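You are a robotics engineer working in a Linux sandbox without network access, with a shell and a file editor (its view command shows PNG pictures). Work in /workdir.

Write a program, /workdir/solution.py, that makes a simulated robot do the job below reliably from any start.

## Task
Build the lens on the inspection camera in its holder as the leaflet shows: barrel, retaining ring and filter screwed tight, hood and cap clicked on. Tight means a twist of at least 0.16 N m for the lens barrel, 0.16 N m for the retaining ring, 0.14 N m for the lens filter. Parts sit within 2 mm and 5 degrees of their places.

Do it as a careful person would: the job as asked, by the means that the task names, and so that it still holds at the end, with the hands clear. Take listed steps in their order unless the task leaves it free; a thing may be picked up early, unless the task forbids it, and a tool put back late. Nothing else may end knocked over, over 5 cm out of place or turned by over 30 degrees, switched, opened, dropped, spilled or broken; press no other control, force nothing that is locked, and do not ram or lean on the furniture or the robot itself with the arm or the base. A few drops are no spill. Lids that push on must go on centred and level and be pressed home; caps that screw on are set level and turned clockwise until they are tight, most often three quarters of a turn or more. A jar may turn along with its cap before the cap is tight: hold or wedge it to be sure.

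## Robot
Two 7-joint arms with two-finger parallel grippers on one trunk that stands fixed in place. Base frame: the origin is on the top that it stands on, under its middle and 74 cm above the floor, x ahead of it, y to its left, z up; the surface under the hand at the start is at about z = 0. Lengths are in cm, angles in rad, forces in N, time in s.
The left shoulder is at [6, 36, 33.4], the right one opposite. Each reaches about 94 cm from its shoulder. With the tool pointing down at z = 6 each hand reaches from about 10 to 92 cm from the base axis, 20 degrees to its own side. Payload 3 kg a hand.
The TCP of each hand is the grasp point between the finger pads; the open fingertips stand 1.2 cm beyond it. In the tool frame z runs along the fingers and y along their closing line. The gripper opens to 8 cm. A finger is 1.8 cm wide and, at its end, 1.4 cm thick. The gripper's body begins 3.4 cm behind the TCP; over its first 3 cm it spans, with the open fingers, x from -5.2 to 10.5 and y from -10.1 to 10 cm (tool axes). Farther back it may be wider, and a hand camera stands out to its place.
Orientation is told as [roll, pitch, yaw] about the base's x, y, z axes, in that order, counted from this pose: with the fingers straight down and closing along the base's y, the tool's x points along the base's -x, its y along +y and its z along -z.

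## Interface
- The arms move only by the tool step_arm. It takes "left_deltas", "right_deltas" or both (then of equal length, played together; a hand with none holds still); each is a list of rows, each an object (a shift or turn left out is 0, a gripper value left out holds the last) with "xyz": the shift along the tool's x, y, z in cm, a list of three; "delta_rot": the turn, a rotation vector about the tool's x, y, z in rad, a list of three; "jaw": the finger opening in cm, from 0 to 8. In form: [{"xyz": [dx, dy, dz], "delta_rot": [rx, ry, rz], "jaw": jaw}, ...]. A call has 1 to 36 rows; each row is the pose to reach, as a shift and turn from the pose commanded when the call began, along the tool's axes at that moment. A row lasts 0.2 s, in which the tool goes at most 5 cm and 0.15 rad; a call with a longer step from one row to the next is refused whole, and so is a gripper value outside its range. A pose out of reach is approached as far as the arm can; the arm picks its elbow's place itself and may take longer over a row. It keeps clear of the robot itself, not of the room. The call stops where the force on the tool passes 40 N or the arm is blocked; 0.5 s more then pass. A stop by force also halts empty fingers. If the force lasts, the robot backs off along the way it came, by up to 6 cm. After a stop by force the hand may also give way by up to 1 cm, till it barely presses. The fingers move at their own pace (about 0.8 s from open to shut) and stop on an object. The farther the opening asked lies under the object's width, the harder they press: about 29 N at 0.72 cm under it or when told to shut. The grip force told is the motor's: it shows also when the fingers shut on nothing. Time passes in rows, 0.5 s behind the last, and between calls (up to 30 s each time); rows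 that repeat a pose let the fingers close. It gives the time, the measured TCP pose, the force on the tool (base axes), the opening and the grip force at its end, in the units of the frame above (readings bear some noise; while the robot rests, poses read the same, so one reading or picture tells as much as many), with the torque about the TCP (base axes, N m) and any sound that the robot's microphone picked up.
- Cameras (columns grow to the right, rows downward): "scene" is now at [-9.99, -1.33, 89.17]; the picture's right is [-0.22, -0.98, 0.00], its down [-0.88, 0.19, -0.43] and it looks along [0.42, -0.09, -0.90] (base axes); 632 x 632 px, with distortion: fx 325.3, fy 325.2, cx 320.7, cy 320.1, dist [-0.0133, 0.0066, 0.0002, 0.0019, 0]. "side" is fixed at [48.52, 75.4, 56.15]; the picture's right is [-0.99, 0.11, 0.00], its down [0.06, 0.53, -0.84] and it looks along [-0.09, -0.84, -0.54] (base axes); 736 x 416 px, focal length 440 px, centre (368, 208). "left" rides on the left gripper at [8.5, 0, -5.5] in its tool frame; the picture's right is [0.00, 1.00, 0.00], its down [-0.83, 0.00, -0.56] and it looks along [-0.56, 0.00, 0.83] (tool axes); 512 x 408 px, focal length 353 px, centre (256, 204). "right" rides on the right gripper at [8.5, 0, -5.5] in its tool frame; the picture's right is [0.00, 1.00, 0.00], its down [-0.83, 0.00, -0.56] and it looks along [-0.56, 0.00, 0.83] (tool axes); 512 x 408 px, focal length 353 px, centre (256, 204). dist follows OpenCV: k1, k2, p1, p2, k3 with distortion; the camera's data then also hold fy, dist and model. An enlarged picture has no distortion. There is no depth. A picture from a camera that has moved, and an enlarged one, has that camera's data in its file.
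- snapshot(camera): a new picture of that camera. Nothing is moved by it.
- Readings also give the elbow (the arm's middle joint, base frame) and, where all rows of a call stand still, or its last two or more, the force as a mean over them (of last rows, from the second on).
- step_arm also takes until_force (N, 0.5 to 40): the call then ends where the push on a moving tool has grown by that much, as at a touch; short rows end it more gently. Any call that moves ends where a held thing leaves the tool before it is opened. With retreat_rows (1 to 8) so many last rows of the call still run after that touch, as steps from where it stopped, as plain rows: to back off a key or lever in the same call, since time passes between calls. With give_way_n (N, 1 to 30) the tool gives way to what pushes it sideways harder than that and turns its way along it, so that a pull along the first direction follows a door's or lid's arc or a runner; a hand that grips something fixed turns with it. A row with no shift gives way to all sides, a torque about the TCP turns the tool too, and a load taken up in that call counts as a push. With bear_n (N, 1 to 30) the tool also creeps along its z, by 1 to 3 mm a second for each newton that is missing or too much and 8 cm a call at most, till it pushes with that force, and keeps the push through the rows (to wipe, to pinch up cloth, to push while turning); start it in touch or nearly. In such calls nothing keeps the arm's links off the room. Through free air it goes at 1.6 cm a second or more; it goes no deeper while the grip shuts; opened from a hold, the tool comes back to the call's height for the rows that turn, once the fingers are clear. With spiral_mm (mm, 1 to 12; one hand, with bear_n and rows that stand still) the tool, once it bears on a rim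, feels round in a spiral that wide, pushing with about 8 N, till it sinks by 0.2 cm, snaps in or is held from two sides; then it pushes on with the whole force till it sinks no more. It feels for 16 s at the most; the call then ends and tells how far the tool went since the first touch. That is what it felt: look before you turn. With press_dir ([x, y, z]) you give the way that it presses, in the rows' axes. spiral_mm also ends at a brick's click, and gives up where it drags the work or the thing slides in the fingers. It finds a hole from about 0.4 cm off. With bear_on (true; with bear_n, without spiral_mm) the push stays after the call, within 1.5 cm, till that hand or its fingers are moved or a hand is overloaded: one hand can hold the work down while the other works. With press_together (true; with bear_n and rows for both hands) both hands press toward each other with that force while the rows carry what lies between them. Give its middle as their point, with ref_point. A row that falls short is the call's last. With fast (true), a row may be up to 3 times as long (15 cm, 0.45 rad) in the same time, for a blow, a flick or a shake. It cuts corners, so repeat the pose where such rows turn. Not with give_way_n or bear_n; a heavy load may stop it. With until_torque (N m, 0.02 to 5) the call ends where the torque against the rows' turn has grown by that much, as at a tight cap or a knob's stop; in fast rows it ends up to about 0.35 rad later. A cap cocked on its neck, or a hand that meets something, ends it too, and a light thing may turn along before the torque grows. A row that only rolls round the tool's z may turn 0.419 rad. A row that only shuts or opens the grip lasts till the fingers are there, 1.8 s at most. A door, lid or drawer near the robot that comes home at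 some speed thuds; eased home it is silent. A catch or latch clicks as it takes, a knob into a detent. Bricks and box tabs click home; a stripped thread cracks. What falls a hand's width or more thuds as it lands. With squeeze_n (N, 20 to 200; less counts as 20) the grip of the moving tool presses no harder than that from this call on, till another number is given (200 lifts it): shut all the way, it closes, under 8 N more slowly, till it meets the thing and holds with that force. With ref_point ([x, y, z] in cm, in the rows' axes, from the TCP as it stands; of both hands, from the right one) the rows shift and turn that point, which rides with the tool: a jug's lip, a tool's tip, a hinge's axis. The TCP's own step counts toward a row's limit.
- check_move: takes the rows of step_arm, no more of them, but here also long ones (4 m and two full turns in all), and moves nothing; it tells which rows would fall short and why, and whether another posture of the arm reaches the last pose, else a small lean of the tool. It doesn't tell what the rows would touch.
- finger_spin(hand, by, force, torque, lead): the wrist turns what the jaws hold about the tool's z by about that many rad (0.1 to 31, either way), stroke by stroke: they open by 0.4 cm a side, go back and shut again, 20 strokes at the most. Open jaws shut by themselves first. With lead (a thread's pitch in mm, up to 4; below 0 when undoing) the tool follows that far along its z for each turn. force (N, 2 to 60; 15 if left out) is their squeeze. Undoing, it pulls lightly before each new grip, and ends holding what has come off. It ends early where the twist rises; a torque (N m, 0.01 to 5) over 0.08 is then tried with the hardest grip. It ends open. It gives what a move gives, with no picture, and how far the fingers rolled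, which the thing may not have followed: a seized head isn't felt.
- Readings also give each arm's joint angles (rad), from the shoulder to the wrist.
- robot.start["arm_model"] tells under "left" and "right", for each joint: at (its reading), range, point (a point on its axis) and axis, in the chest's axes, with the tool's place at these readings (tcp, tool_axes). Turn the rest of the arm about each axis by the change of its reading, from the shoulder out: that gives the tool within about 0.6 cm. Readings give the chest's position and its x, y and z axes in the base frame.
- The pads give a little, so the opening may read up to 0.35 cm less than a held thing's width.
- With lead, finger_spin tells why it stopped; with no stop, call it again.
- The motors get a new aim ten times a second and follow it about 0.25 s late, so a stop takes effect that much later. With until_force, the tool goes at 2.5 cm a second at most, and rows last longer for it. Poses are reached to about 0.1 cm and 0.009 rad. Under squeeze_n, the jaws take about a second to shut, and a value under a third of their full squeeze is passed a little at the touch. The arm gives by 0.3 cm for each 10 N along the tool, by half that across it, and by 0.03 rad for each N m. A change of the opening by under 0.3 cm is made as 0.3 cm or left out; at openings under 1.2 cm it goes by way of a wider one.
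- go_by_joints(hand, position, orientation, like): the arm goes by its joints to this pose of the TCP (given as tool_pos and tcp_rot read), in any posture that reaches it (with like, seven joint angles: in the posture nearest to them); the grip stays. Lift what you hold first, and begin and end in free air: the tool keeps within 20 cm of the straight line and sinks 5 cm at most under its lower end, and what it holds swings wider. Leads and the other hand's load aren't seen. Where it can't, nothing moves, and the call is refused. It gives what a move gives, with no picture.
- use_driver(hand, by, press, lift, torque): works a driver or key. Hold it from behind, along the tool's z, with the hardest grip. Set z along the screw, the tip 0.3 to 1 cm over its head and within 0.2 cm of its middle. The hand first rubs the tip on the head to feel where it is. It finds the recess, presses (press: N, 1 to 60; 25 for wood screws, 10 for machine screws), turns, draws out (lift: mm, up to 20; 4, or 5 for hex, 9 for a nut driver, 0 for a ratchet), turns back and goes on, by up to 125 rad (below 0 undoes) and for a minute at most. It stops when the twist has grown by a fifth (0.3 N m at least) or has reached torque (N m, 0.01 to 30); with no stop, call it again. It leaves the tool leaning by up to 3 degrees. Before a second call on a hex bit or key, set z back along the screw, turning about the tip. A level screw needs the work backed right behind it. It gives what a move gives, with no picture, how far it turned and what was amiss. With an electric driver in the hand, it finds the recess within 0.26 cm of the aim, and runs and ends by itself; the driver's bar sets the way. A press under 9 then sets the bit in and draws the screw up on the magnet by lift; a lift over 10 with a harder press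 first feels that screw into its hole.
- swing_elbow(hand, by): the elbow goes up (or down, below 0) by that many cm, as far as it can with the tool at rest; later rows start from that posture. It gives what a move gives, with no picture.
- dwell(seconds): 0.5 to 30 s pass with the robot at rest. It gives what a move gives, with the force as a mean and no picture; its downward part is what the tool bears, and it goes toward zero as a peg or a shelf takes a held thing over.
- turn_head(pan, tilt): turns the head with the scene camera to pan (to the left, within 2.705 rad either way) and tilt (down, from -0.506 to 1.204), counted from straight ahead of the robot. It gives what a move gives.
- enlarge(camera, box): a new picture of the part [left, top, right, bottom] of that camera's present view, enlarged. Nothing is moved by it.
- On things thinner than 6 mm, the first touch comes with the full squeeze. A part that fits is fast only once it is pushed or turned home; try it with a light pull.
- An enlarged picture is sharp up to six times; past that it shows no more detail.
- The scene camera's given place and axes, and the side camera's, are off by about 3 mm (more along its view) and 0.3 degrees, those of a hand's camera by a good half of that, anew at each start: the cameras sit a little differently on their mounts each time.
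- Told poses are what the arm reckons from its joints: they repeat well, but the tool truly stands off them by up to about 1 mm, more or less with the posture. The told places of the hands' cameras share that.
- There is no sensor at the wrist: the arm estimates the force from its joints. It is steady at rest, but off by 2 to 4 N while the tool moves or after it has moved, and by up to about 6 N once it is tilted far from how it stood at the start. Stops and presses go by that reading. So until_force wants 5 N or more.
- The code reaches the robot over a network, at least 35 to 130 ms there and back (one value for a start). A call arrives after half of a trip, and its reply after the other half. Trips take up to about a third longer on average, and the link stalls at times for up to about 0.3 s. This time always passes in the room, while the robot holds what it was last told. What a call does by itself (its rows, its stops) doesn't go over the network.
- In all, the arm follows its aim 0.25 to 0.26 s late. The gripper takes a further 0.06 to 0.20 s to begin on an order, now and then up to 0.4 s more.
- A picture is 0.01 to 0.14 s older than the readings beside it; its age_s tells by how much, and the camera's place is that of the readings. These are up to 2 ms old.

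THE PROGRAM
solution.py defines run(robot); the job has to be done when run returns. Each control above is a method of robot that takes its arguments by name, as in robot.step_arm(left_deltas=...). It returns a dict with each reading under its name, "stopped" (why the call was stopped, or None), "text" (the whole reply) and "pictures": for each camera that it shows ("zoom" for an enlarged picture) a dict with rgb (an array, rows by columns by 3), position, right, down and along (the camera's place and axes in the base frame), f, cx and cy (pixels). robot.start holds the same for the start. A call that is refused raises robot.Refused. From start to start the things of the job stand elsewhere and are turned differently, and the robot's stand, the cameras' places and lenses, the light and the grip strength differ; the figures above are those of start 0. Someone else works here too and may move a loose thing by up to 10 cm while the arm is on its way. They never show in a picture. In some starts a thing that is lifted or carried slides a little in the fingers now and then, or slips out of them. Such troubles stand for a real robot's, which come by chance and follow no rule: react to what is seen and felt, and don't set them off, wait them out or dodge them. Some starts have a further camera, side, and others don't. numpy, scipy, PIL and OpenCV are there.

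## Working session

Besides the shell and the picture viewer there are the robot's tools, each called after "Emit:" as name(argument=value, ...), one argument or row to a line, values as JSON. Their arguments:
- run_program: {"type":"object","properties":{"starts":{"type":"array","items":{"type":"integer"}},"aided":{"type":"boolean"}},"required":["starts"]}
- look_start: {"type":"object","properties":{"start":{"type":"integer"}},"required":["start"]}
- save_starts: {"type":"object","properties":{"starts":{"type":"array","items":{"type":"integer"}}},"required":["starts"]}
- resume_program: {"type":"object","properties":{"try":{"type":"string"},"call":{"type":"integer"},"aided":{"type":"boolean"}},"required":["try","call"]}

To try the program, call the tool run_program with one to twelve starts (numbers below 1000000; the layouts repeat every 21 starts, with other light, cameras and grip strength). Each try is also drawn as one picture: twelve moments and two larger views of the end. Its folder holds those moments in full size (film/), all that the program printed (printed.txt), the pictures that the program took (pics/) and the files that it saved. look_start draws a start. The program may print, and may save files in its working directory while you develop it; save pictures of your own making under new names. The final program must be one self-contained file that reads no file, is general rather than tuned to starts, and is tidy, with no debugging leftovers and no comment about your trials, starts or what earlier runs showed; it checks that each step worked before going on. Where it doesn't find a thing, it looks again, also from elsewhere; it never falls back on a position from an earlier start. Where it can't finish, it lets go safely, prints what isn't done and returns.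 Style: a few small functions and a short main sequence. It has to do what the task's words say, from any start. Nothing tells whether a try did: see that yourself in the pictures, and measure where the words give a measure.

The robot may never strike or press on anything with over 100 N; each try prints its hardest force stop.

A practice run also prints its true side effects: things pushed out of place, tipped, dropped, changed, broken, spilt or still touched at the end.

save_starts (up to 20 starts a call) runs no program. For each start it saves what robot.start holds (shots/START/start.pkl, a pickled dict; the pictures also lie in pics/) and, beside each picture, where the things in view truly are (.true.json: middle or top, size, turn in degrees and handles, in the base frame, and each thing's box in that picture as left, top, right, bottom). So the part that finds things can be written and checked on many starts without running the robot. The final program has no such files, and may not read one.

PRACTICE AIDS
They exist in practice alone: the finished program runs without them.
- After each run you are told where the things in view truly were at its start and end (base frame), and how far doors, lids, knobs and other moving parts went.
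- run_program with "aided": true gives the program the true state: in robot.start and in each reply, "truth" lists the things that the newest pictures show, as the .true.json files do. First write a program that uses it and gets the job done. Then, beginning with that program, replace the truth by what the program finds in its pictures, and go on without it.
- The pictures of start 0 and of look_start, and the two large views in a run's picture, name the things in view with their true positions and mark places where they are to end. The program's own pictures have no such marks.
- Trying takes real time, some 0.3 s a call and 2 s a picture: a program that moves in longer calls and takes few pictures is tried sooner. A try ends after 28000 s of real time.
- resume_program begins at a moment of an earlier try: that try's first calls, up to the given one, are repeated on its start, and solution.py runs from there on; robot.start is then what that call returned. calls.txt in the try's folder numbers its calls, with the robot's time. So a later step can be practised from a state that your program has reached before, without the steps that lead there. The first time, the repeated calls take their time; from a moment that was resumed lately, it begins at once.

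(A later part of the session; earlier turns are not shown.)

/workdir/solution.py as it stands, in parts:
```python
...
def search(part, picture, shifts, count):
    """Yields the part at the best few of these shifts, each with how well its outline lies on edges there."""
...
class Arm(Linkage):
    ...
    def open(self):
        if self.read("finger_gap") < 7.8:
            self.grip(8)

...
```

```bash
cd /workdir && cat > /tmp/seq.py <<'E'
import sys,re,itertools
m={'go_by_joints':'j','snapshot':'S','enlarge':'e','step_arm':'.','finger_spin':'F','dwell':'d','swing_elbow':'w','turn_head':'h'}
for s in range(1012,1024):
    L=[l.split() for l in open(f'runs/052_start{s}/calls.txt') if l.strip()]
    out=''
    for l in L:
        n=l[3]
        if n=='check_move': continue
        c=m.get(n,'?')
        if c=='S' and not re.search(r'S[^.]*$',out): out+=f'[{l[0]}]'
        out+=c
    out=re.sub(r'\.{4,}',lambda k:f'.{len(k.group())}.',out)
    out=re.sub(r'e{3,}',lambda k:f'e{len(k.group())}',out)
    print(s,out,'\n')
E
python3 /tmp/seq.py; ls runs/052_start1012/pics | head -20; ls runs/052_start1012/pics | wc -l; grep -n "^def \|^class \|    def " solution.py | sed -n 1,200p
```

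```text
1012 jjj[7]SjSjSjSjSjSjjSjjjSjSjSjSjSjSjjSjSe4jSe8jSe7jSejSe4jSeejjSejjjSeejSeejSe3jSeejSe3jSejjSjjejejejjejjjejjejjjjjejejejjejjjejje.jjjjjjje.e...jjjjee.4.e.jjj.e.e...jjjee.6.e.jj.e.e...jjee.4.e.jj.e.e.4.jjj.[301]Se4jSe6jSe6jSejSeejSejjSjSjSjSjSjjSejSe6jSejSejSe3jSeejjSejSejSjje.e...jjee.5.e.jj.e.e...jee.6.e.jjjjj.e.e...jjjjjjee.4.e.jjj.e.e...jjjjee.6.e.jjje.e...ejje.4.jjjj.e.e...ejjjje.4.jj.e.e...jjee.7.e.F.F.jjjjj.e.e...jjjee.4.e.j.e.e...jjjee.4.e.jj.e.e...jjee.6.e.jj.e.e...jjee.4.e.F.F.jjjj.e.e...jjjjee.6.e.F.F.jj.e.e.4.ejjjjjjje.4.jjjjj.e.e...jjee.4.e.6.jj.e.e...eje.4.j.e.e...jjee.4.e.6.jj 

1013 jjj[7]SjSjSjSjSjSjjSjjjSjSjSjSjSjSjjSjSe3jSe7jSe6jSe6jSeejSejjSeejjjSeejSeejSe5jSeejSe3jSeejjSejjejejejjejjjejjejjjjjejejejjejjjejje.jjje.e...jee.4.e.jje.e...jjjee.6.e.jj.e.e...jjee.6.e.j.e.e...jee.4.e.jjjjjjjjjjjjjjjjjjjjjjjjjjjjjjjjjjjjjjjjjjjjjjjjjjjjjjjjjjjjj.e.e...ejjjjje.4.j.e.e...jjee.5.e.jjj.e.e...ejjje.4.jjjj.e.e...jjjjee.4.e.jj.e.e...jee.6.e.jjjjj.e.e...ejjjje.4.j.e.e...jjjee.5.e.F.F.jjjj.e.e...jjjjee.4.e.jjjj.e.e...jjjee.4.e.jj.e.e...jjee.5.e.jjjjjjjj.e.e...jjjjjee.4.e.F.F.jjjj.e.e...jj.[792]SeejSe5jSe6jSe3jSejSejjSeejSjj.[840]SejSejSe4jSeejSejSeejjSejSjSjSjSjjejSeejSe5jSe5jSe3jSejSejjSe3jSjjSejSejSe4jSeejSejSeejjSejSjSjSjSjj.e.e.e.5.jj.[1006]SeejSe4jSe5jSe3jSejSejjSejSjSjSjSejjSejSejSe5jSe3jSejSejjSe3jjSejjjjjejjjjSeejSe4jSe4jSe3jSejSejjSejSjSjSjSejjSejSejSe5jSe3jSejSejjSe3jjSeejje.e...jjee.6.e.F.F.jj.e.e...jjjee.4.e.6.jjj.e.e...ejjjjje.4.jjj.e.e...jjjee.6.e.6.j 

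1014 jjj[7]SjSjSjSjSjSjjSjjjSjSjSjSjSjSjjSjSe6jSe5jSe8jSeejSjSejjSejjjSe3jSe6jSeejSeejSe4jSejjSjjejejejjejjjejjejjjjejejejjejjjejje.jjjje.e...jjjee.4.e.j.e.e...jjee.4.e.j.e.e...jjee.4.e.j.e.e.4.j.[288]Se4jSe9jSe6jSeejSeejSejjSjSejSjSjSjjSe3jSejSe3jSeejSjSejjSejSjje.e...jjee.5.e.jjjjj.e.e...jjjjjee.6.e.jjj.e.e...ejjjje.4.j.e.e...jjjjee.6.e.jjj.e.e...jjjjee.6.e.jjj.e.e...ejjjje.4.jjje.e...jjee.5.e.F.F.jjjjj.e.e.jjj.[618]Se3jSe7jSe5jSejSeejSejjSjSjSjSjSjj.[674]SeejSeejSe4jSeejSjSejjSejSjjjje.e...ejjjje.4.jjjje.e...jjee.5.e.jj.e.e...ejje.4.j.e.e...jjee.6.e.jj.e.e...jjee.5.e.jj.e.e...jjee.4.e.F.F.jj.e.e...jj.[900]Se4jSe5jSe6jSeejSjSejjSejSjj.[947]SejSe3jSeejSejSeejSejjSjSejSjSjSjjje.e...jjee.6.e.F.F.jj.e.e...jjee.6.e.6.jjje.e...jjjee.4.e.6.j 

1015 jjj[7]SjSjSjSjSjSjjSjjjSjSjSjSjSjSjjSjSe4jSe7jSe7jSeejSe3jSejjSejjjSeejSeejSeejSe3jSeejSejjSjjejejejjejjjejjejjjjejejejjejjjejje.jjjjjjjjjjjjjjjjjjjjje.e...ejjjje.4.jj.e.e...jee.4.e.j.e.e...jee.4.e.jje.e...jjee.4.e.j.e.e...jjee.6.e.j.e.e...jjee.4.e.jjj.e.e...jjjee.4.e.j.e.e...jjee.4.e.jjj.ejj[453]Se3jSe7jSe7jSe3jSe3jSejjSejSejSjj.[510]SjSejSeejSejSeejSejjSejSejSjSjSjje.e...eje.4.jjjj.e.e...ejjjje.4.jjj.e.e...jjjjee.7.e.F.F.jjjj.e.e...jjjjee.5.e.jjj.e.e...jjjjee.4.e.jjj.e.e...jjjjjee.5.e.jj.e.e...jjee.4.e.F.F.jjje.e...ejje.4.jjj.e.e...jjee.6.e.F.F.jjj.e.e...jjee.6.e.6.jjjjj.e.e...jjjjjjee.4.e.6.jj 

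1016 jjj[7]SjSjSjSjSjSjjSjjjSjSjSjSjSjSjjSjSe4jSe6jSe5jSe4jSe4jSejjSe3jjjSe4jSe3jSe5jSeejSjSejjSjjejejejjejjjejjejjjjejejejjejjjejje.jjjje.e...jjee.4.e.jjj.e.e...ejje.4.jjj.e.e...jjee.5.e.j.e.e...jjee.5.e.jjj.e.e...jjjee.4.e.jjjjjj.e.e...jjjee.6.e.j.e.e...jjee.6.e.jjjje.e...jjee.6.e.jjjj.e.e...ejjjjjje.4.jjjj.e.e...ejjjje.4.jjj.e.e...jjee.5.e.F.F.jj.e.e...jjjjee.4.e.jjj.e.e...jjjjee.6.e.jj.e.e...jjee.4.e.jjj.e.e...jjee.4.e.F.F.jjjjjj.e.e...jjjjee.4.e.F.F.jj.e.e...jjee.6.e.6.jj.e.e...jjee.6.e.6.j 

1017 jjj[7]SjSjSjSjSjSjjSjjjSjSjSjSjSjSjjSjSe5jSe4jSe5jSe5jSeejSejjSejjjSe5jSe5jSe3jSe3jSeejSjjSjjejejejjejjjejjejjjjejejejjejjjejje.jjjje.e...jee.6.e.j.e.e...ejje.4.j.e.e...jjee.4.e.jj.e.e...ejje.4.jjjj.e.e...jjjjee.6.e.jjj.e.e...jjjee.4.e.jjj.e.e...jjjee.5.e.jj.e.e...jjee.4.e.jj.e.e...jee.4.e.jje.e...ejjjje.4.jjjj.e.e...jjjee.7.e.F.F.jj.e.e...jjee.4.e.jjj.e.e...jjjee.6.e.jj.e.e...jjee.4.e.jjjj.e.e...jjjjee.4.e.F.F.jj.e.e...jjee.4.e.F.F.jj.e.e...jjee.4.e.6.jjjj.e.e...jjjjee.6.e.6.j 

1018 jjj[7]SjSjSjSjSjSjjSjjjSjSjSjSjSjSjjSjSe4jSe8jSe5jSe4jSeejSejjSejjjSeejSe4jSe6jSe3jSeejSejjSjjejejejjejjjejjejjjjjejejejjejjjejje.jjjjje.e...jjee.4.e.j.[226]Se3jSe7jSe8jSejSjSjjSjSjSjSjSeejjSeejSe3jSe5jSe4jSejSejjSeejjSjSjSjSjejSe5jSe5jSe11jSe5jSejSejjSeejjSjSjSjSjjSeejSe3jSe4jSejSjSjjSjSjSjSjSejje.e...ejje.4.jjj.e.e...jjjjee.6.e.jjj.e.e...jjjee.4.e.jjjjje.e...ejjjjje.4.jjjj.e.e...jjee.5.e.jjj.e.e...jjee.6.e.j.e.e...jee.5.e.jjj.e.e...jjee.4.e.jjjj.e.e...ejjje.4.jjjjj.e.e...ejjjjje.4.jjj.e.e...jjee.5.e.F.F.jj.e.e...jjjee.6.e.jj.e.e...jjjee.5.e.jj.e.e...jjee.6.e.jjjj.e.e...jjjee.4.e.F.F.jjj.e.e...jjjjee.4.e.F.F.jjjj.e.e...jjjee.4.e.6.jj.e.e...jjjee.5.e.6.jj 

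1019 jjj[7]SjSjSjSjSjSjjSjjjSjSjSjSjSjSjjSjSe4jSe9jSe6jSeejSejSejjSejjjSe3jSejSeejSe3jSejSejjSeejjejejejjejjjejjejjjjejejejjejjjejje.jjjjjje.e...jjjee.4.e.jjje.e...jjee.4.e.jjjj.e.e...ejjjje.4.jjj.e.e.jjj.[293]Se5jSe5jSe3jSe3jSe3jSejjSeejSejSjSjSjj.[353]Se3jSe5jSe3jSeejSejSejjSejSejSjjjjjje.e...jjjjee.5.e.j.e.e...jjee.5.e.j.e.e...jjee.4.e.jjjj.e.e...jjjjee.5.e.j.e.e...jee.5.e.jjjje.e...ejjjje.4.jjj.e.e...jjee.7.e.F.F.jjj.e.e...jjjee.5.e.jjj.e.e...eje.4.jjj.e.e...jjjjee.5.e.jj.e.e...jjee.6.e.jjj.e.e...jjjjjee.4.e.F.F.jjjj.e.e...ejjjjje.4.j.e.e...jjjjee.6.e.F.F.jjj.e.e...jjjjjee.6.e.6.jj.e.e...jjjee.4.e.6.jj 

1020 jjj[7]SjSjSjSjSjSjjSjjjSjSjSjSjSjSjjSjSe6jSe7jSe5jSeejSjSeejjSjjjSeejSeejSe4jSe4jSe4jSeejjSjjejejejjejjjejjejjjjejejejjejjjejje.jjje.e...jee.5.e.jjj.e.e...ejjjjjje.4.jj.e.e...jjee.4.e.jjjjje.e...jjjjee.6.e.jj.e.e...jjee.4.e.jjj.e.e...jjjee.6.e.j.e.e...jjee.4.e.jj.e.e...eje.4.jjj.e.e...jjjee.5.e.jj.e.e...ejjje.4.jjj.e.e...ejjje.4.j.e.e...j.j.[520]Se6jSe5jSe5jSe3jSjSjjSjSjj.[567]SejSe3jSe3jSejSeejSejjSjSjSjSjSjje.e...jjjee.5.e.F.F.jje.e...jjee.4.e.jj.e.e...jjee.5.e.j.e.e...jjee.6.e.jj.e.e...jjee.6.e.F.F.jjj.e.e...ejje.4.j.e.e...jee.4.e.F.F.jjjj.e.e...jjee.5.e.6.jjjj.e.e...jjjee.4.e.6.j 

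1021 jjj[7]SjSjSjSjSjSjjSjjjSjSjSjSjSjSjjSjSe5jSe7jSe10jSe4jSejSejjSejjjSeejSeejSe3jSe4jSe6jSejjSjjejejejjejjjejjejjjjejejejjejjjejje.jjjje.e...ejje.4.jjjj.e.e...jjjjee.5.e.j.e.e...jee.5.e.jj.e.e...jjee.6.e.jj.e.e...eje.4.jjjj.e.e...jjjjee.6.e.jje.e...jjee.4.e.jjjj.e.e...jjjjee.4.e.jj.e.e...jee.4.e.jj.e.e...ejjje.4.jjjjj.e.e...jee.5.e.F.F.jj.e.e...jjee.6.e.jj.e.e...jjee.4.e.jj.e.e...jjee.6.e.jj.e.e...ejje.4.j.e.e...jjee.4.e.F.F.jjjjj.e.e...jjjee.6.e.F.F.jj.e.e...jjee.4.e.6.jj.e.e...jjee.6.e.6.j 

1022 jjj[7]SjSjSjSjSjSjjSjjjSjSjSjSjSjSjjSjSe5jSe5jSe7jSeejSeejSejjSejjjSe3jSeejSeejSe3jSeejSejjSejjejejejjejjjejjejjjjejejejjejjjejje.jjjje.e...jjee.6.e.jjjj.e.e...ejjje.4.jjjjj.e.e...jjjjee.6.e.jjjje.e...jjee.6.e.j.e.e...jjee.4.e.jjjjj.e.e...jjjee.6.e.j.e.e...jee.4.e.jj.e.e...jjee.4.e.jj.e.e...ejje.4.jjj.e.e...ejjjje.4.jjj.e.e...jjjee.5.e.F.F.j.e.e...ejje.4.jj.e.e...jjee.4.e.jj.e.e...jjee.6.e.jj.e.e...jjee.7.e.jjjjj.e.e...jjjee.4.e.F.F.jjjj.e.e...jjjjee.5.e.F.F.jj.e.e...jjee.6.e.6.jj.e.e...jjee.6.e.6.j 

1023 jjj[7]SjSjSjSjSjSjjSjjjSjSjSjSjSjSjjSjSe4jSe6jSe6jSe4jSe4jSeejjSejjjSe3jSe3jSe3jSejSejSejjSjjejejejjejjjejjejjjjejejejjejjjejje.jjjje.e...jjee.4.e.j.e.e...jjee.4.e.j.e.e...jjee.4.e.j.e.e...jee.6.e.jj.e.e...jjee.6.e.jjj.e.e...jjjee.4.e.jjjjje.e...ejjjje.4.j.e.e...jee.6.e.jjj.e.e...ejjje.4.jjjj.e.e...ejjje.4.jj.e.e...jee.6.e.F.F.jj.e.e...jjee.7.e.jj.e.e...jjee.7.e.jj.e.e...jjee.6.e.jjj.e.e...jjjjee.4.e.F.F.j.e.e...jjee.4.e.F.F.jj.e.e...eje.4.jjj.e.e...jjjjee.6.e.6.jjj.e.e...jjee.4.e.6.jj 

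000_left.json
000_left.png
000_right.json
000_right.png
000_scene.json
000_scene.png
000_side.json
000_side.png
008_left.json
008_left.png
011_left.json
011_left.png
014_left.json
014_left.png
017_left.json
017_left.png
021_left.json
021_left.png
024_left.json
024_left.png
466
25:class Trouble(Exception):
31:def unit(v):
36:def turn(rotvec):
40:def rotvec(R):
44:def aligning(a, b):
49:def heading(yaw):
53:def tool_axes(yaw, tilt=0.0):
58:def yaw_of(R):
62:def axes_about(axis):
67:def grid(*values):
71:def span(reach, step):
76:def apart(a, b):
83:class Part:
102:    def __post_init__(self):
112:    def middle(self):
116:    def top(self):
120:    def depth(self):
126:    def lowest(self):
129:    def at(self, foot, axis=UP):
132:    def turned(self, axis):
135:    def swung(self, by, pivot):
138:    def centred(self):
142:    def move_to(self, seen):
145:    def lying(self, yaw):
149:    def settled(self, axis):
153:    def resting(self, place, axis=UP):
157:def cell(height, bore):
162:def ring(height, *band):
199:def sample(image, pixels):
207:def edge_field(image, blur, faint):
216:class Picture:
224:    def tones(self):
228:    def edges(self):
231:    def corrected(self, error):
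235:    def reduced(self, by):
239:    def project(self, points):
243:    def scale(self, point):
247:    def shows(self, points):
254:    def colours(self, points):
258:    def normals(self, points, tangents):
262:    def support(self, points, tangents, shifts):
268:    def nearest_edges(self, points, tangents, reach):
289:def facets(part):
295:def revolve(part, sections, angles):
301:def unhidden(part, points, eye):
314:def outline(part, eye, n):
336:def colour_match(part, picture):
360:def knurled(part, picture, height):
371:def right_way_round(part, picture):
378:def search(part, picture, shifts, count):
387:def refine(part, picture, rise=0.03, lean=0.01):
412:def likeness(part, picture, **freedom):
417:def best_of(*fits):
421:def recognise(guesses, picture, shifts, expected=None, **freedom):
434:def polish(part, score, picture, floor=0.0):
448:class Block:
455:    def distance(self, points):
461:def upright(x, y, yaw, half_x, half_y, top, rounding=0.0):
465:def body(part):
469:def part_balls(part):
474:def collide(one, other):
487:def top_view(z):
492:def find_limits(pictures):
503:def find_leaflet(pictures):
519:def find_trays(pictures, limits):
535:def find_spots(picture):
546:def ways_to_rest(part):
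558:class Bench:
561:    def __init__(self):
571:    def learn(self, pictures):
579:    def floor(self, points):
585:    def at_rest(self, part):
589:    def is_propped(self, part):
593:    def furniture(self):
597:    def obstacles(self, but=()):
608:    def clearance(self, balls, but=(), above=0.12):
616:    def loose(self):
619:    def named(self, name):
622:    def lens_height(self):
625:    def front(self):
629:    def near_lens(self, part, reach):
632:    def in_sight(self, point, eye):
637:    def guesses(self, part, spot, picture, reach):
657:    def lose(self, part):
661:    def trust(self, seen):
664:    def assign(self, sightings):
689:def hand_balls(jaw):
699:def placed(balls, poses):
705:def line(start, end, step=3.0):
713:def divided(postures, step):
719:def raised(pose, by):
723:class Linkage:
726:    def __init__(self, start, name):
732:    def bearing(self, p):
735:    def facing(self, p, twist=0.0):
739:    def twist(self, p, R):
742:    def chain(self, postures):
754:    def poses(self, postures):
757:    def solve(self, p, R, postures, fixed=-1):
772:    def postures(self, path):
785:    def link_balls(self, postures):
794:    def own_room(self, postures):
801:class Arm(Linkage):
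804:    def __init__(self, robot, name, readings):
818:    def read(self, what):
821:    def pose(self):
825:    def call(self, control, **arguments):
836:    def picture(self, point=None, radius=None):
852:    def view(self, p, R):
858:    def rows(self, path):
862:    def objections(self, path):
865:    def follow(self, path, step=4.5, jaw=None, **options):
879:    def settle(self, aim=None):
887:    def go(self, path, **options):
893:    def swing(self, postures, goal):
917:    def home_in(self, pose):
924:    def rise(self, by, **options):
927:    def grip(self, jaw, **options):
930:    def open(self):
934:    def spin(self, **arguments):
941:    def holds(self, fully=False):
945:    def grasp(self, part):
955:    def release(self, jaw):
959:    def hold(self, part):
964:    def carried(self):
968:    def bringing(self, foot, R):
972:    def righted(self, R, axis=UP):
982:def standing(part):
986:def end_grasps(part):
1003:def side_grasps(part):
1021:def grasps(part):
1026:def setting(arm, place, R):
1034:def attitudes(arm):
1042:def withdrawn(pose, by=6):
1047:class Planner:
1050:    def __init__(self, bench, arms):
1054:    def hand_room(self, load, poses, jaw, but=(), above=0.12):
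1058:    def link_room(self, arm, postures):
1067:    def postures(self, arm, path):
1071:    def ladder(self, arm, posture, jaw):
1087:    def detours(self, arm, posture, jaw):
1095:    def route(self, arm, goal, jaw, height):
1102:        def clear(a, b):
1122:    def picks(self, part, arms, last_used=None):
1143:    def places(self, arm):
1156:    def within_reach(self, part, arms=None, awkward=math.inf, among=150):
1161:    def will_be_barred(self, part):
1167:    def rests(self, arm):
1194:def camera_fit(views, top):
1196:    def misses(v):
1207:def ended_tight(stopped):
1213:class Job:
1214:    def __init__(self, robot):
1224:    def travel(self, arm, goal, then=()):
1238:    def park(self, *arms):
1243:    def by_turns(self):
1246:    def reach_lens(self, arm, aside, high, low):
1258:    def tour(self):
1268:    def locate(self):
1292:    def calibrate(self, arm):
1308:    def survey(self):
1318:    def inspect(self, arm, part, pose):
1341:    def take(self, part):
1366:    def examine(self, arm):
1384:    def put_down(self, arm):
1411:    def fetch(self, part):
1420:    def make_room(self, part):
1432:    def in_place(self, arm, part, proud=0.0):
1437:    def find_entry(self, arm):
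1451:    def insert(self, arm, part):
1472:    def surround(self, arm, part):
1479:    def look_at_seat(self, arm, part):
1496:    def screw(self, arm, part):
1514:    def click(self, arm, part):
1527:    def take_off(self, arm, part, seen):
1540:    def build_next(self):
1564:    def clear_off(self):
1581:    def persist(self, step):
1593:    def let_go(self):
1601:    def give_up(self):
1607:def run(robot):
```

```bash
cd /workdir && sed -n 1318,1420p solution.py && sed -n 1540,1616p solution.py
```

```text
    def inspect(self, arm, part, pose):
        """Measures a loose part from close by; returns the pose of the grasp moved along with it."""
        picture = arm.picture(part.middle, max(part.radius, part.height / 2) + 2)
        lying = abs(part.axis[2]) < 0.7
        guesses = [part.turned(turn(yaw * UP) @ part.axis) for yaw in span(0.15 * lying, 0.05)]
        seen, fit = recognise(guesses, picture, grid(span(1, 0.1), span(1, 0.1), [0]), part, lean=0.01 + 0.02 * lying)
        if not self.bench.is_propped(part):
            seen = self.bench.at_rest(seen)
        if part.astray:
            fits = [(seen, fit * 0.8 ** self.bench.is_propped(part)), *self.bench.guesses(part, part.middle, picture, 1.5)]
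            seen, fit = max(fits, key=lambda found: found[1] + sum(likeness(found[0], view, **LOOSELY) for view in part.views))
            seen, part.views = right_way_round(seen, picture), (*part.views[-2:], picture)
        fit = max(fit, likeness(seen, picture, rise=0.3))   # its distance may be a little off
        swung, alike = turn(np.cross(part.axis, seen.axis) * UP), part.axis @ seen.axis > math.cos(deg(15))
        pose = seen.middle + swung @ (pose[0] - part.middle), swung @ pose[1]
        if fit < 0.28:
            self.bench.lose(part)
            raise Trouble(f"the {part.name} is not where it was")
        part.move_to(seen)
        if not alike:
            raise Trouble(f"the {part.name} lies otherwise than it seemed")
        return pose

    def take(self, part):
        """Lifts the part; returns the arm and how awkward its grasp is."""
        for arm, pose, jaw, awkward in self.planner.picks(part, self.arms, self.active)[:150]:
            if self.travel(arm, withdrawn(pose), [raised(pose, 3), pose]):
                break
        else:
            if self.planner.whim % 3 == 2:
                self.bench.lose(part)
                self.searches += 1
            raise Trouble(f"the {part.name} is out of reach")
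        arm.open()
        pose = self.inspect(arm, part, pose)
        above = part.middle[2] + part.depth + 2.8 - pose[0][2]
        arm.go([raised(pose, above)], jaw=jaw)
        pose = self.inspect(arm, part, pose)
        arm.follow([raised(pose, above), pose], step=0.6, until_force=10)
        seen = replace(part)
        part.move_to(None)
        if np.linalg.norm(arm.pose()[0] - pose[0]) > 0.45:
            raise Trouble(f"something bars the way to the {part.name}")
        arm.grasp(seen)
        part.lowered = False
        arm.rise(2.5)
        return arm, awkward

    def examine(self, arm):
        """Measures how the load sits in the fingers, in which it may have slid."""
        if not arm.holds():
            raise Trouble(f"the {arm.load.name} has slipped out")
        part, (p, R) = arm.carried(), arm.pose()
        picture = arm.picture(part.middle, max(part.radius, part.height / 2) + 1.7)
        seen, fit = recognise([part], picture, grid(span(0.3, 0.1), span(0.1, 0.1), [0]) @ R.T, part, lean=0.03)
        guesses = [part.swung(R[:, 1] * lean, p) for lean in span(0.5, 0.1)]
        free = recognise(guesses, picture, grid(span(1.2, 0.1), [0], span(1.2, 0.1)) @ R.T, **LOOSELY)
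        slid, better = best_of(polish(*free, picture), polish(seen, fit, picture))
        doubt = fit * np.linalg.norm(slid.axis - part.axis) + 0.08 * np.linalg.norm(slid.foot - part.foot)
        if better > 1.25 * fit + doubt:                     # the greater the change, the plainer it has to show
            seen, fit = slid, better
        if not part.tall and seen.axis @ part.axis > math.cos(deg(3.5)):    # a picture does not tell so slight a lean
            seen, _ = refine(seen.turned(part.axis), picture, lean=0)
        if fit > 0.2:
            arm.hold(seen)

    def put_down(self, arm):
        """Sets the load down at a free place."""
        part = self.bench.named(arm.load.name)
        self.examine(arm)
        for rest, pose in itertools.islice(self.planner.rests(arm), 20):
            if self.travel(arm, raised(pose, 2), [pose, withdrawn(pose)]):
                break
        else:                                               # with no way from here, it goes straight down
            rest = self.bench.at_rest(arm.carried())
            pose = arm.bringing(rest.foot, arm.aim[1])
            if self.planner.hand_room(arm.load, [raised(pose, by) for by in (0.5, 2, 4)], part.jaw).min() < -0.1:
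                raise Trouble(f"there is no room to set the {part.name} down")
        axis = pose[1] @ arm.load.axis
        self.examine(arm)
        if pose[1] @ arm.load.axis @ axis < math.cos(deg(15)):
            raise Trouble(f"the {part.name} has turned in the fingers")
        pose, fall = setting(arm, self.bench.floor(rest.middle), arm.righted(pose[1], axis))
        arm.go([raised(pose, 1)], step=0.5, until_force=12)
        for force in (6, 10):                               # far out, the arm's own start may feel like a touch
            if arm.pose()[0][2] > pose[0][2] + 0.35:
                arm.follow([raised(pose, -0.15 * (fall == 0))], step=0.15, until_force=force)
        if arm.pose()[0][2] > pose[0][2] + 0.7:
            raise Trouble(f"something is in the way of the {part.name}")
        part.move_to(rest)
        arm.release(part.jaw)
        arm.go([withdrawn(arm.aim)], step=1.5)

    def fetch(self, part):
        """Takes the part standing and from above, setting it down on the way if that needs a new grasp."""
        for _ in range(4):
            arm, awkward = self.take(part)
            if not awkward:
                return arm
            self.put_down(arm)
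        raise Trouble(f"the {part.name} cannot be taken from above")

    def make_room(self, part):
    def build_next(self):
        """Builds the next part in. One that is nowhere on the bench may have dropped onto the lens."""
        part = self.bench.loose()[0]
        if part.foot is None and self.planner.whim % 4 < 3:
            self.locate()
        if part.foot is None:
            part.move_to(self.in_place(self.active, part))
        if not self.bench.near_lens(part, 1):
            self.make_room(part)
            self.insert(self.fetch(part), part)
        arm = self.active
        self.surround(arm, part)
        seen, sits = self.look_at_seat(arm, part)
        if not (sits or part.engaged or arm.snapped):
            self.take_off(arm, part, seen)
            raise Trouble(f"the {part.name} did not go home")
        if part.joint != "set":
            part.engaged = True
            (self.screw if part.joint == "screw" else self.click)(arm, part)
        self.bench.built.append(part)
        arm.snapped = False

    # -- after each step

    def clear_off(self):
        """Lifts the working hand clear of the lens or the bench, and empties it."""
        arm, bench = self.active, self.bench
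        at_lens = bench.mount.foot is not None and apart(arm.aim[0], bench.mount.foot) < 4
        if arm.load and not arm.holds(fully=at_lens):       # there the fingers may have shut on the barrel
            part = bench.named(arm.load.name)
            part.move_to(self.in_place(arm, part) if bench.near_lens(arm.carried(), 0.5) else None)
            arm.load = None
        if not arm.load and arm.read("grasp_force") > 5:
            arm.grip(min(arm.read("finger_gap") + 1.2, 8))
        lowest = min(arm.aim[0][2] - TIP, arm.carried().lowest if arm.load else math.inf)
        free = max(part.top[2] for part in (bench.mount, *bench.parts) if bench.near_lens(part, 1)) + 2.3 if at_lens else 4.5
        if lowest < free - 0.3:
            arm.follow([raised(arm.aim, free - lowest)], step=1.5)
        if arm.load:
            self.put_down(arm)

    def persist(self, step):
        """Tries a step till it works, unless the arms keep meeting things."""
        for self.planner.whim in range(TRIES):
            try:
                self.clear_off()
                return step()
            except (Trouble, ValueError) as trouble:        # a fit to a useless picture ends in the latter
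                reason = str(trouble)
            if sum(arm.knocks for arm in self.arms) > 2:
                break
        raise Trouble(reason)

    def let_go(self):
        """Lowers what the hand still holds till it touches, and leaves it there."""
        arm = self.active
        if arm.load:
            arm.follow([raised(arm.aim, -arm.carried().lowest)], step=0.3, until_force=6)
            arm.release(arm.load.jaw)
            arm.go([withdrawn(arm.aim)], step=1, until_force=12)

    def give_up(self):
        for step in (self.clear_off, self.let_go, self.park):
            with suppress(Trouble, ValueError):
                step()


def run(robot):
    job = Job(robot)
    try:
        job.persist(job.survey)
        while job.bench.loose():
            job.persist(job.build_next)
        job.persist(job.park)
    except Trouble as trouble:
        job.give_up()
        print(f"Stopped, as {trouble}. Not built in: {', '.join(part.name for part in job.bench.loose()) or 'nothing'}.")
```

```bash
cd /workdir && cat > /tmp/mont.py <<'E'
import glob,os,re
from PIL import Image,ImageDraw
ev=[(1012,301),(1013,792),(1014,288),(1014,618),(1014,900),(1015,453),(1018,226),(1019,293),(1020,520)]
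W,H=300,240
def sheet(evs,name):
    im=Image.new('RGB',(W*6,H*len(evs)),'white');d=ImageDraw.Draw(im)
    for r,(s,c) in enumerate(evs):
        fs=sorted(glob.glob(f'runs/052_start{s}/pics/*.png'),key=lambda f:int(os.path.basename(f).split('_')[0]))
        L=[l.split() for l in open(f'runs/052_start{s}/calls.txt') if l.strip()]
        print(s,c,[ (l[0],l[1],l[3][:6]) for l in L[c-18:c] if l[3]!='check_move'])
        b=[f for f in fs if int(os.path.basename(f).split('_')[0])<c]
        print('   ',[os.path.basename(f) for f in b[-14:]])
sheet(ev,'x')
E
python3 /tmp/mont.py
```

```text
1012 301 [('285', '293.9', 'go_by_'), ('286', '295.4', 'go_by_'), ('288', '296.7', 'step_a'), ('289', '296.8', 'enlarg'), ('290', '297.9', 'step_a'), ('291', '297.9', 'enlarg'), ('292', '299.7', 'step_a'), ('293', '301.9', 'step_a'), ('294', '302.8', 'step_a'), ('295', '304.0', 'step_a'), ('297', '306.3', 'go_by_'), ('298', '308.2', 'go_by_'), ('299', '310.1', 'go_by_'), ('300', '311.5', 'step_a'), ('301', '311.6', 'snapsh')]
    ['209_zoom.png', '213_zoom.png', '230_zoom.png', '232_zoom.png', '246_zoom.png', '247_zoom.png', '253_zoom.png', '264_zoom.png', '266_zoom.png', '278_zoom.png', '279_zoom.png', '287_zoom.png', '297_zoom.png', '299_zoom.png']
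1013 792 [('776', '1139.9', 'go_by_'), ('778', '1141.0', 'step_a'), ('779', '1141.1', 'enlarg'), ('780', '1142.6', 'step_a'), ('781', '1142.7', 'enlarg'), ('782', '1144.7', 'step_a'), ('783', '1145.9', 'step_a'), ('784', '1146.8', 'step_a'), ('788', '1149.0', 'go_by_'), ('790', '1150.9', 'go_by_'), ('791', '1152.5', 'step_a'), ('792', '1152.5', 'snapsh')]
    ['701_zoom.png', '712_zoom.png', '714_zoom.png', '718_zoom.png', '726_zoom.png', '741_zoom.png', '743_zoom.png', '757_zoom.png', '758_zoom.png', '763_zoom.png', '772_zoom.png', '774_zoom.png', '784_zoom.png', '785_zoom.png']
1014 288 [('271', '263.0', 'step_a'), ('275', '269.8', 'go_by_'), ('277', '270.8', 'step_a'), ('278', '270.9', 'enlarg'), ('279', '271.9', 'step_a'), ('280', '272.0', 'enlarg'), ('281', '273.7', 'step_a'), ('282', '275.6', 'step_a'), ('283', '276.8', 'step_a'), ('284', '277.6', 'step_a'), ('286', '279.7', 'go_by_'), ('287', '281.1', 'step_a'), ('288', '281.1', 'snapsh')]
    ['209_zoom.png', '214_zoom.png', '226_zoom.png', '228_zoom.png', '240_zoom.png', '241_zoom.png', '247_zoom.png', '256_zoom.png', '258_zoom.png', '269_zoom.png', '270_zoom.png', '276_zoom.png', '285_zoom.png', '287_zoom.png']
1014 618 [('603', '909.2', 'go_by_'), ('604', '911.1', 'go_by_'), ('605', '912.8', 'go_by_'), ('606', '914.1', 'go_by_'), ('608', '915.2', 'step_a'), ('609', '915.2', 'enlarg'), ('610', '916.4', 'step_a'), ('611', '916.5', 'enlarg'), ('612', '917.5', 'step_a'), ('614', '919.6', 'go_by_'), ('615', '921.5', 'go_by_'), ('616', '923.4', 'go_by_'), ('617', '924.5', 'step_a'), ('618', '924.6', 'snapsh')]
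    ['531_zoom.png', '533_zoom.png', '547_zoom.png', '548_zoom.png', '555_zoom.png', '565_zoom.png', '567_zoom.png', '581_zoom.png', '582_zoom.png', '589_zoom.png', '600_zoom.png', '602_zoom.png', '606_zoom.png', '615_zoom.png']
1014 900 [('883', '1435.4', 'go_by_'), ('884', '1436.5', 'go_by_'), ('886', '1437.6', 'step_a'), ('887', '1437.6', 'enlarg'), ('888', '1438.7', 'step_a'), ('889', '1438.8', 'enlarg'), ('890', '1440.7', 'step_a'), ('891', '1442.3', 'step_a'), ('892', '1443.2', 'step_a'), ('896', '1445.0', 'go_by_'), ('898', '1447.1', 'go_by_'), ('899', '1448.5', 'step_a'), ('900', '1448.5', 'snapsh')]
    ['821_zoom.png', '822_zoom.png', '828_zoom.png', '838_zoom.png', '840_zoom.png', '844_zoom.png', '851_zoom.png', '862_zoom.png', '864_zoom.png', '874_zoom.png', '875_zoom.png', '882_zoom.png', '892_zoom.png', '894_zoom.png']
1015 453 [('436', '432.7', 'step_a'), ('437', '433.4', 'step_a'), ('438', '433.5', 'enlarg'), ('439', '434.8', 'step_a'), ('441', '439.3', 'go_by_'), ('442', '441.0', 'go_by_'), ('446', '443.4', 'go_by_'), ('448', '444.6', 'step_a'), ('449', '444.6', 'enlarg'), ('451', '445.8', 'go_by_'), ('452', '448.1', 'go_by_'), ('453', '448.1', 'snapsh')]
    ['377_zoom.png', '387_zoom.png', '388_zoom.png', '393_zoom.png', '403_zoom.png', '405_zoom.png', '416_zoom.png', '417_zoom.png', '422_zoom.png', '431_zoom.png', '433_zoom.png', '443_zoom.png', '444_zoom.png', '452_zoom.png']
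1018 226 [('212', '209.3', 'go_by_'), ('213', '211.1', 'go_by_'), ('215', '211.5', 'enlarg'), ('216', '213.7', 'enlarg'), ('217', '217.9', 'step_a'), ('218', '219.9', 'step_a'), ('219', '221.1', 'step_a'), ('220', '222.0', 'step_a'), ('221', '222.2', 'enlarg'), ('222', '223.5', 'step_a'), ('224', '225.8', 'go_by_'), ('225', '227.1', 'step_a'), ('226', '227.2', 'snapsh')]
    ['158_zoom.png', '163_left.png', '168_zoom.png', '171_zoom.png', '174_zoom.png', '179_zoom.png', '185_zoom.png', '189_zoom.png', '198_zoom.png', '202_zoom.png', '205_zoom.png', '209_zoom.png', '215_zoom.png', '219_zoom.png']
1019 293 [('279', '276.8', 'go_by_'), ('280', '278.9', 'go_by_'), ('281', '281.1', 'go_by_'), ('283', '282.4', 'step_a'), ('284', '282.4', 'enlarg'), ('285', '283.7', 'step_a'), ('286', '283.8', 'enlarg'), ('287', '284.7', 'step_a'), ('289', '287.0', 'go_by_'), ('290', '289.0', 'go_by_'), ('291', '291.1', 'go_by_'), ('292', '292.4', 'step_a'), ('293', '292.5', 'snapsh')]
    ['205_zoom.png', '209_zoom.png', '224_zoom.png', '226_zoom.png', '238_zoom.png', '239_zoom.png', '245_zoom.png', '256_zoom.png', '258_zoom.png', '269_zoom.png', '270_zoom.png', '276_zoom.png', '289_zoom.png', '291_zoom.png']
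1020 520 [('503', '564.9', 'go_by_'), ('505', '566.0', 'step_a'), ('506', '566.1', 'enlarg'), ('507', '567.1', 'step_a'), ('508', '567.2', 'enlarg'), ('509', '569.7', 'step_a'), ('510', '571.3', 'step_a'), ('511', '572.3', 'step_a'), ('515', '573.5', 'go_by_'), ('516', '574.5', 'step_a'), ('518', '576.9', 'go_by_'), ('519', '578.4', 'step_a'), ('520', '578.5', 'snapsh')]
    ['433_zoom.png', '443_zoom.png', '445_zoom.png', '450_zoom.png', '456_zoom.png', '470_zoom.png', '472_zoom.png', '484_zoom.png', '485_zoom.png', '492_zoom.png', '502_zoom.png', '504_zoom.png', '508_zoom.png', '517_zoom.png']
```

```bash
cd /workdir && cat > /tmp/mont.py <<'E'
import glob,os,re
from PIL import Image,ImageDraw
ev=[(1012,301),(1013,792),(1014,288),(1014,618),(1014,900),(1015,453),(1018,226),(1019,293),(1020,520)]
W,H=330,270
num=lambda f:int(os.path.basename(f).split('_')[0])
def sheet(evs,name):
    im=Image.new('RGB',(W*5,H*len(evs)),'white');d=ImageDraw.Draw(im)
    for r,(s,c) in enumerate(evs):
        fs=sorted(glob.glob(f'runs/052_start{s}/pics/*.png'),key=num)
        i=next(k for k,f in enumerate(fs) if num(f)>=c and 'zoom' not in f)
        for k,f in enumerate(fs[i-4:i+1]):
            p=Image.open(f).convert('RGB');p.thumbnail((W,H));im.paste(p,(k*W,r*H))
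            d.rectangle((k*W,r*H,k*W+150,r*H+13),fill='black');d.text((k*W+2,r*H+1),f'{s} {os.path.basename(f)}',fill='yellow')
    im.save(name)
sheet(ev[:5],'/tmp/ev_a.png');sheet(ev[5:],'/tmp/ev_b.png')
E
python3 /tmp/mont.py
```

```text
(no output)
```

View /tmp/ev_a.png

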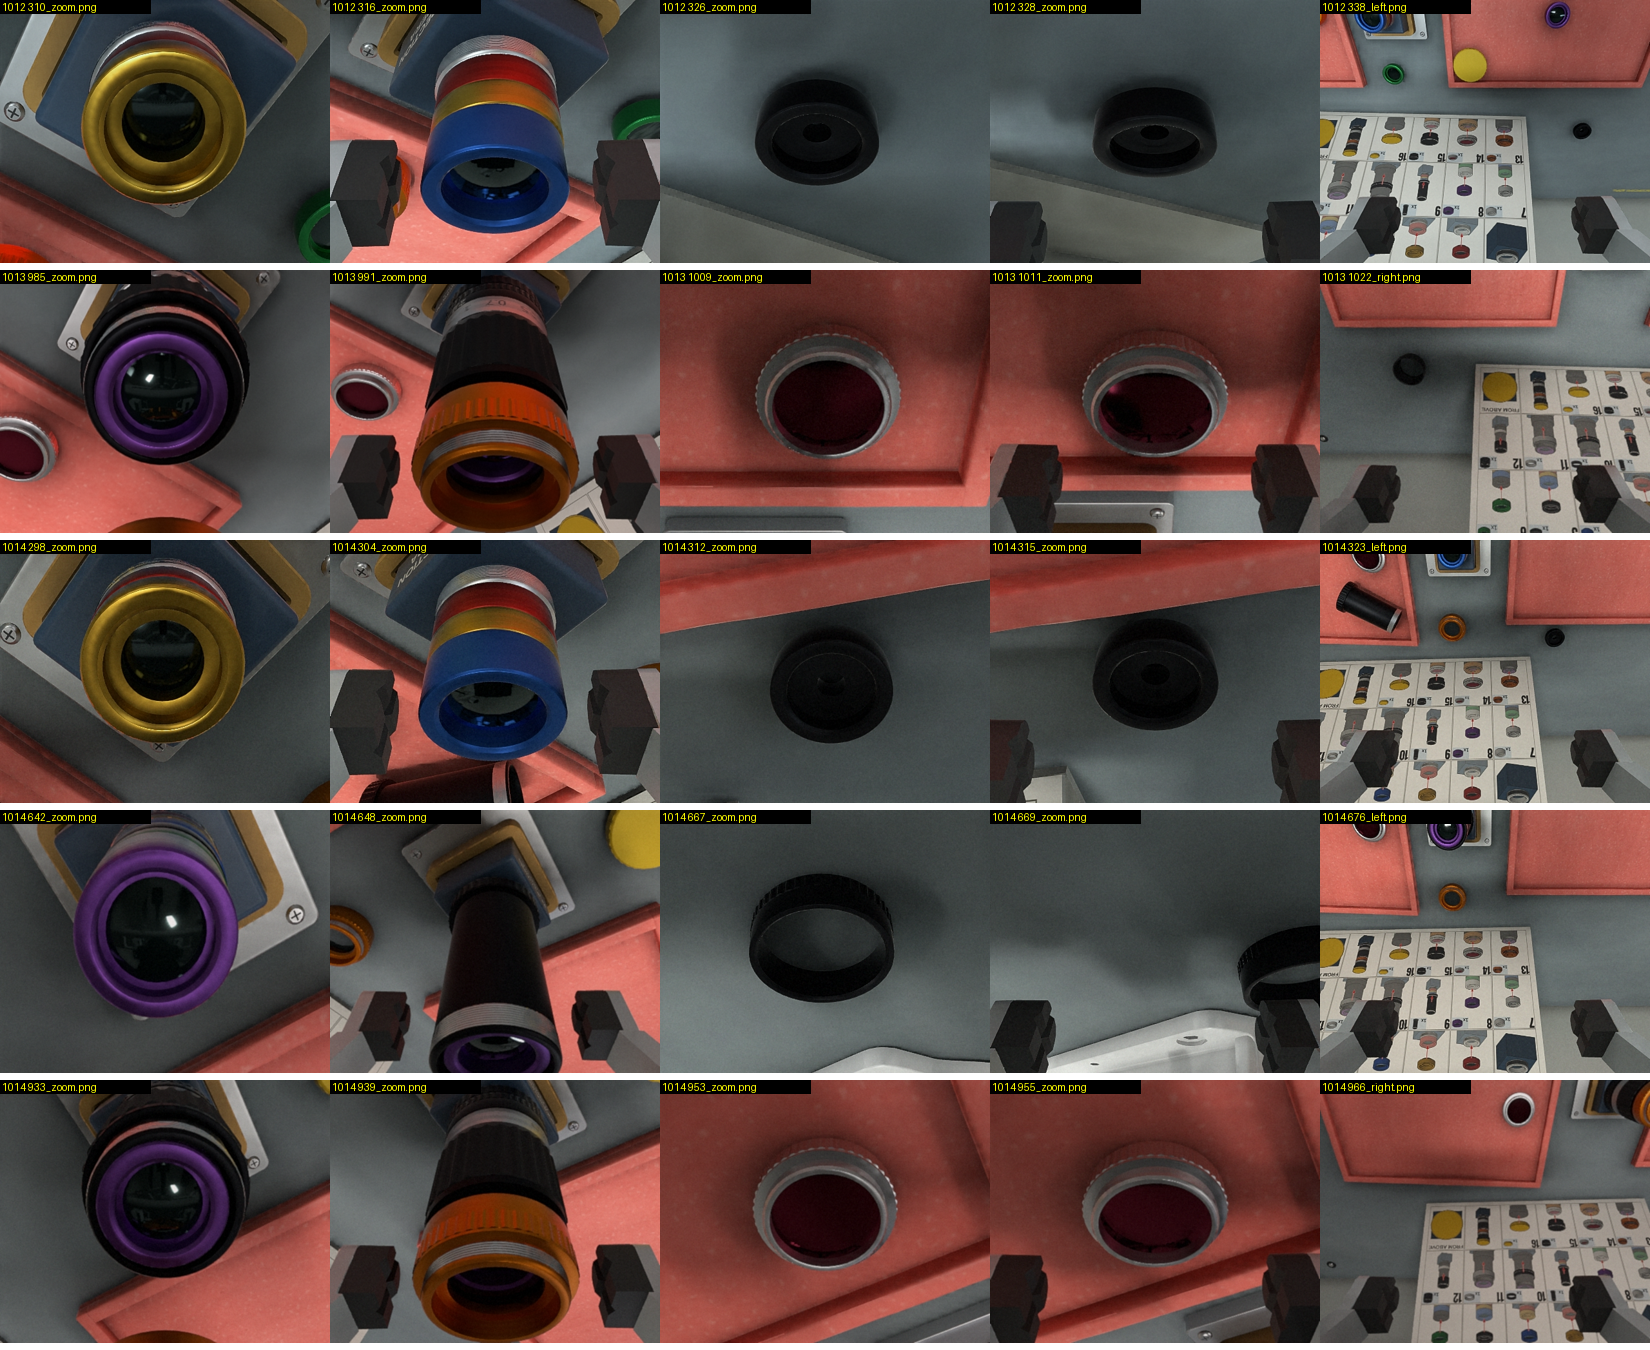

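View /tmp/ev_b.png

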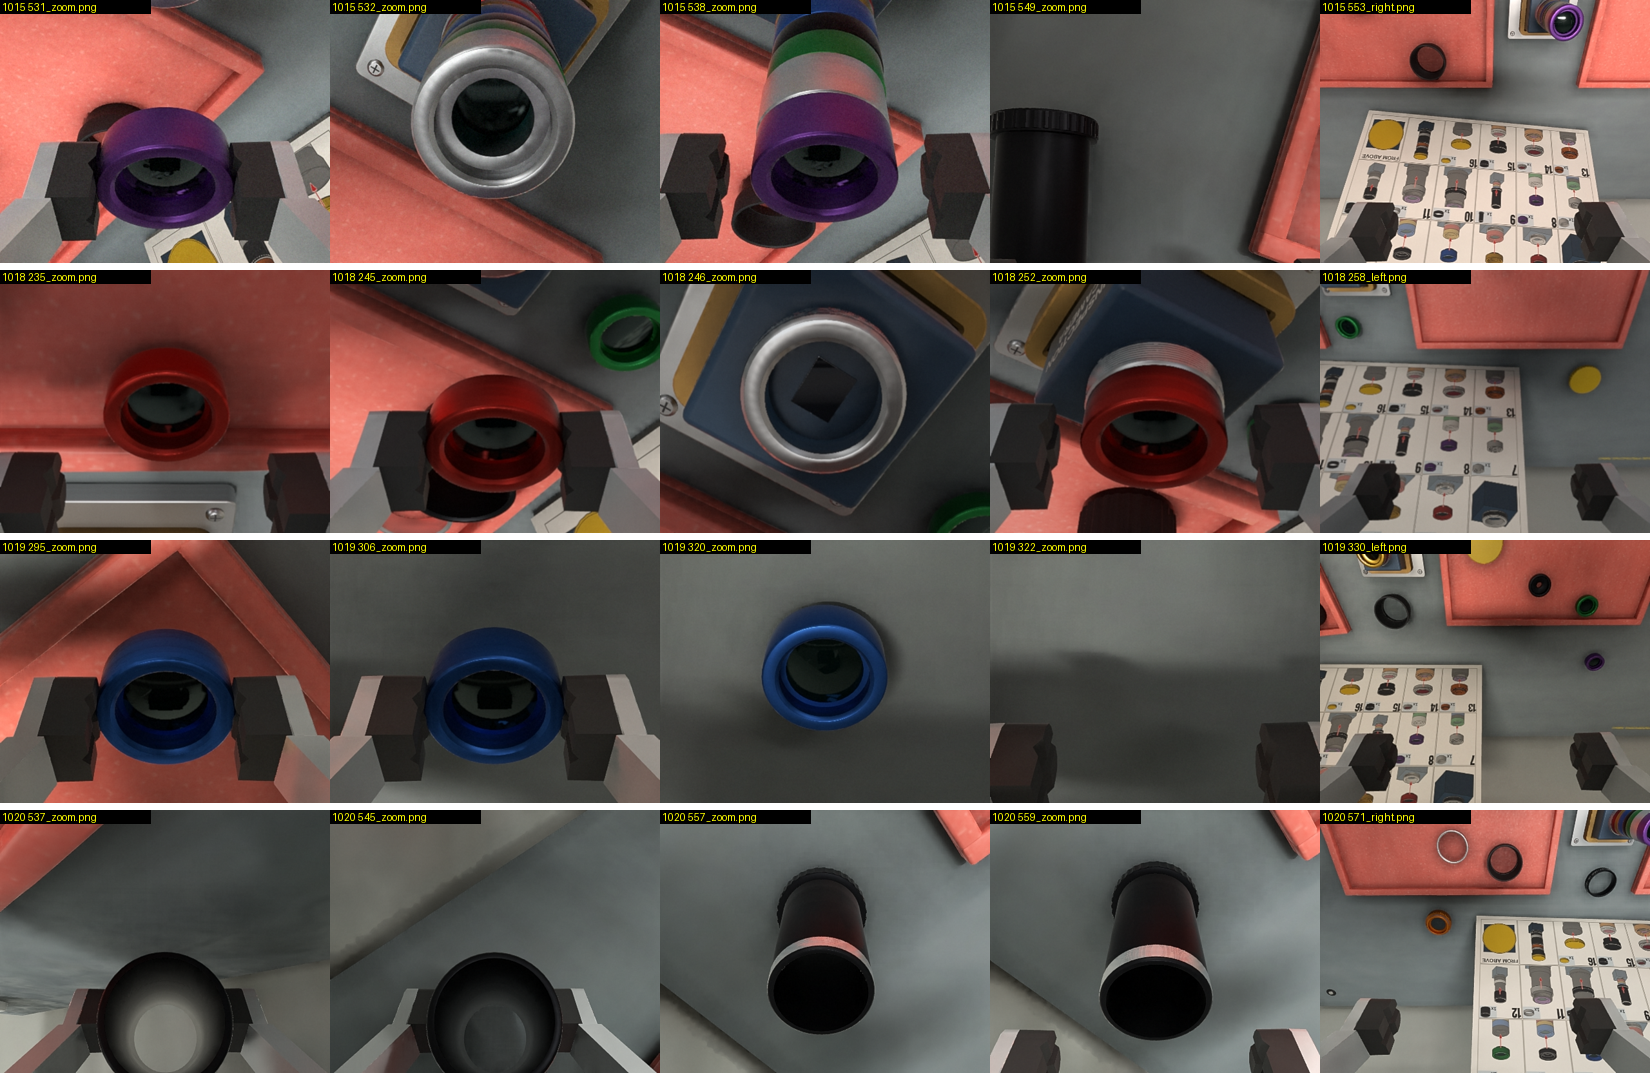

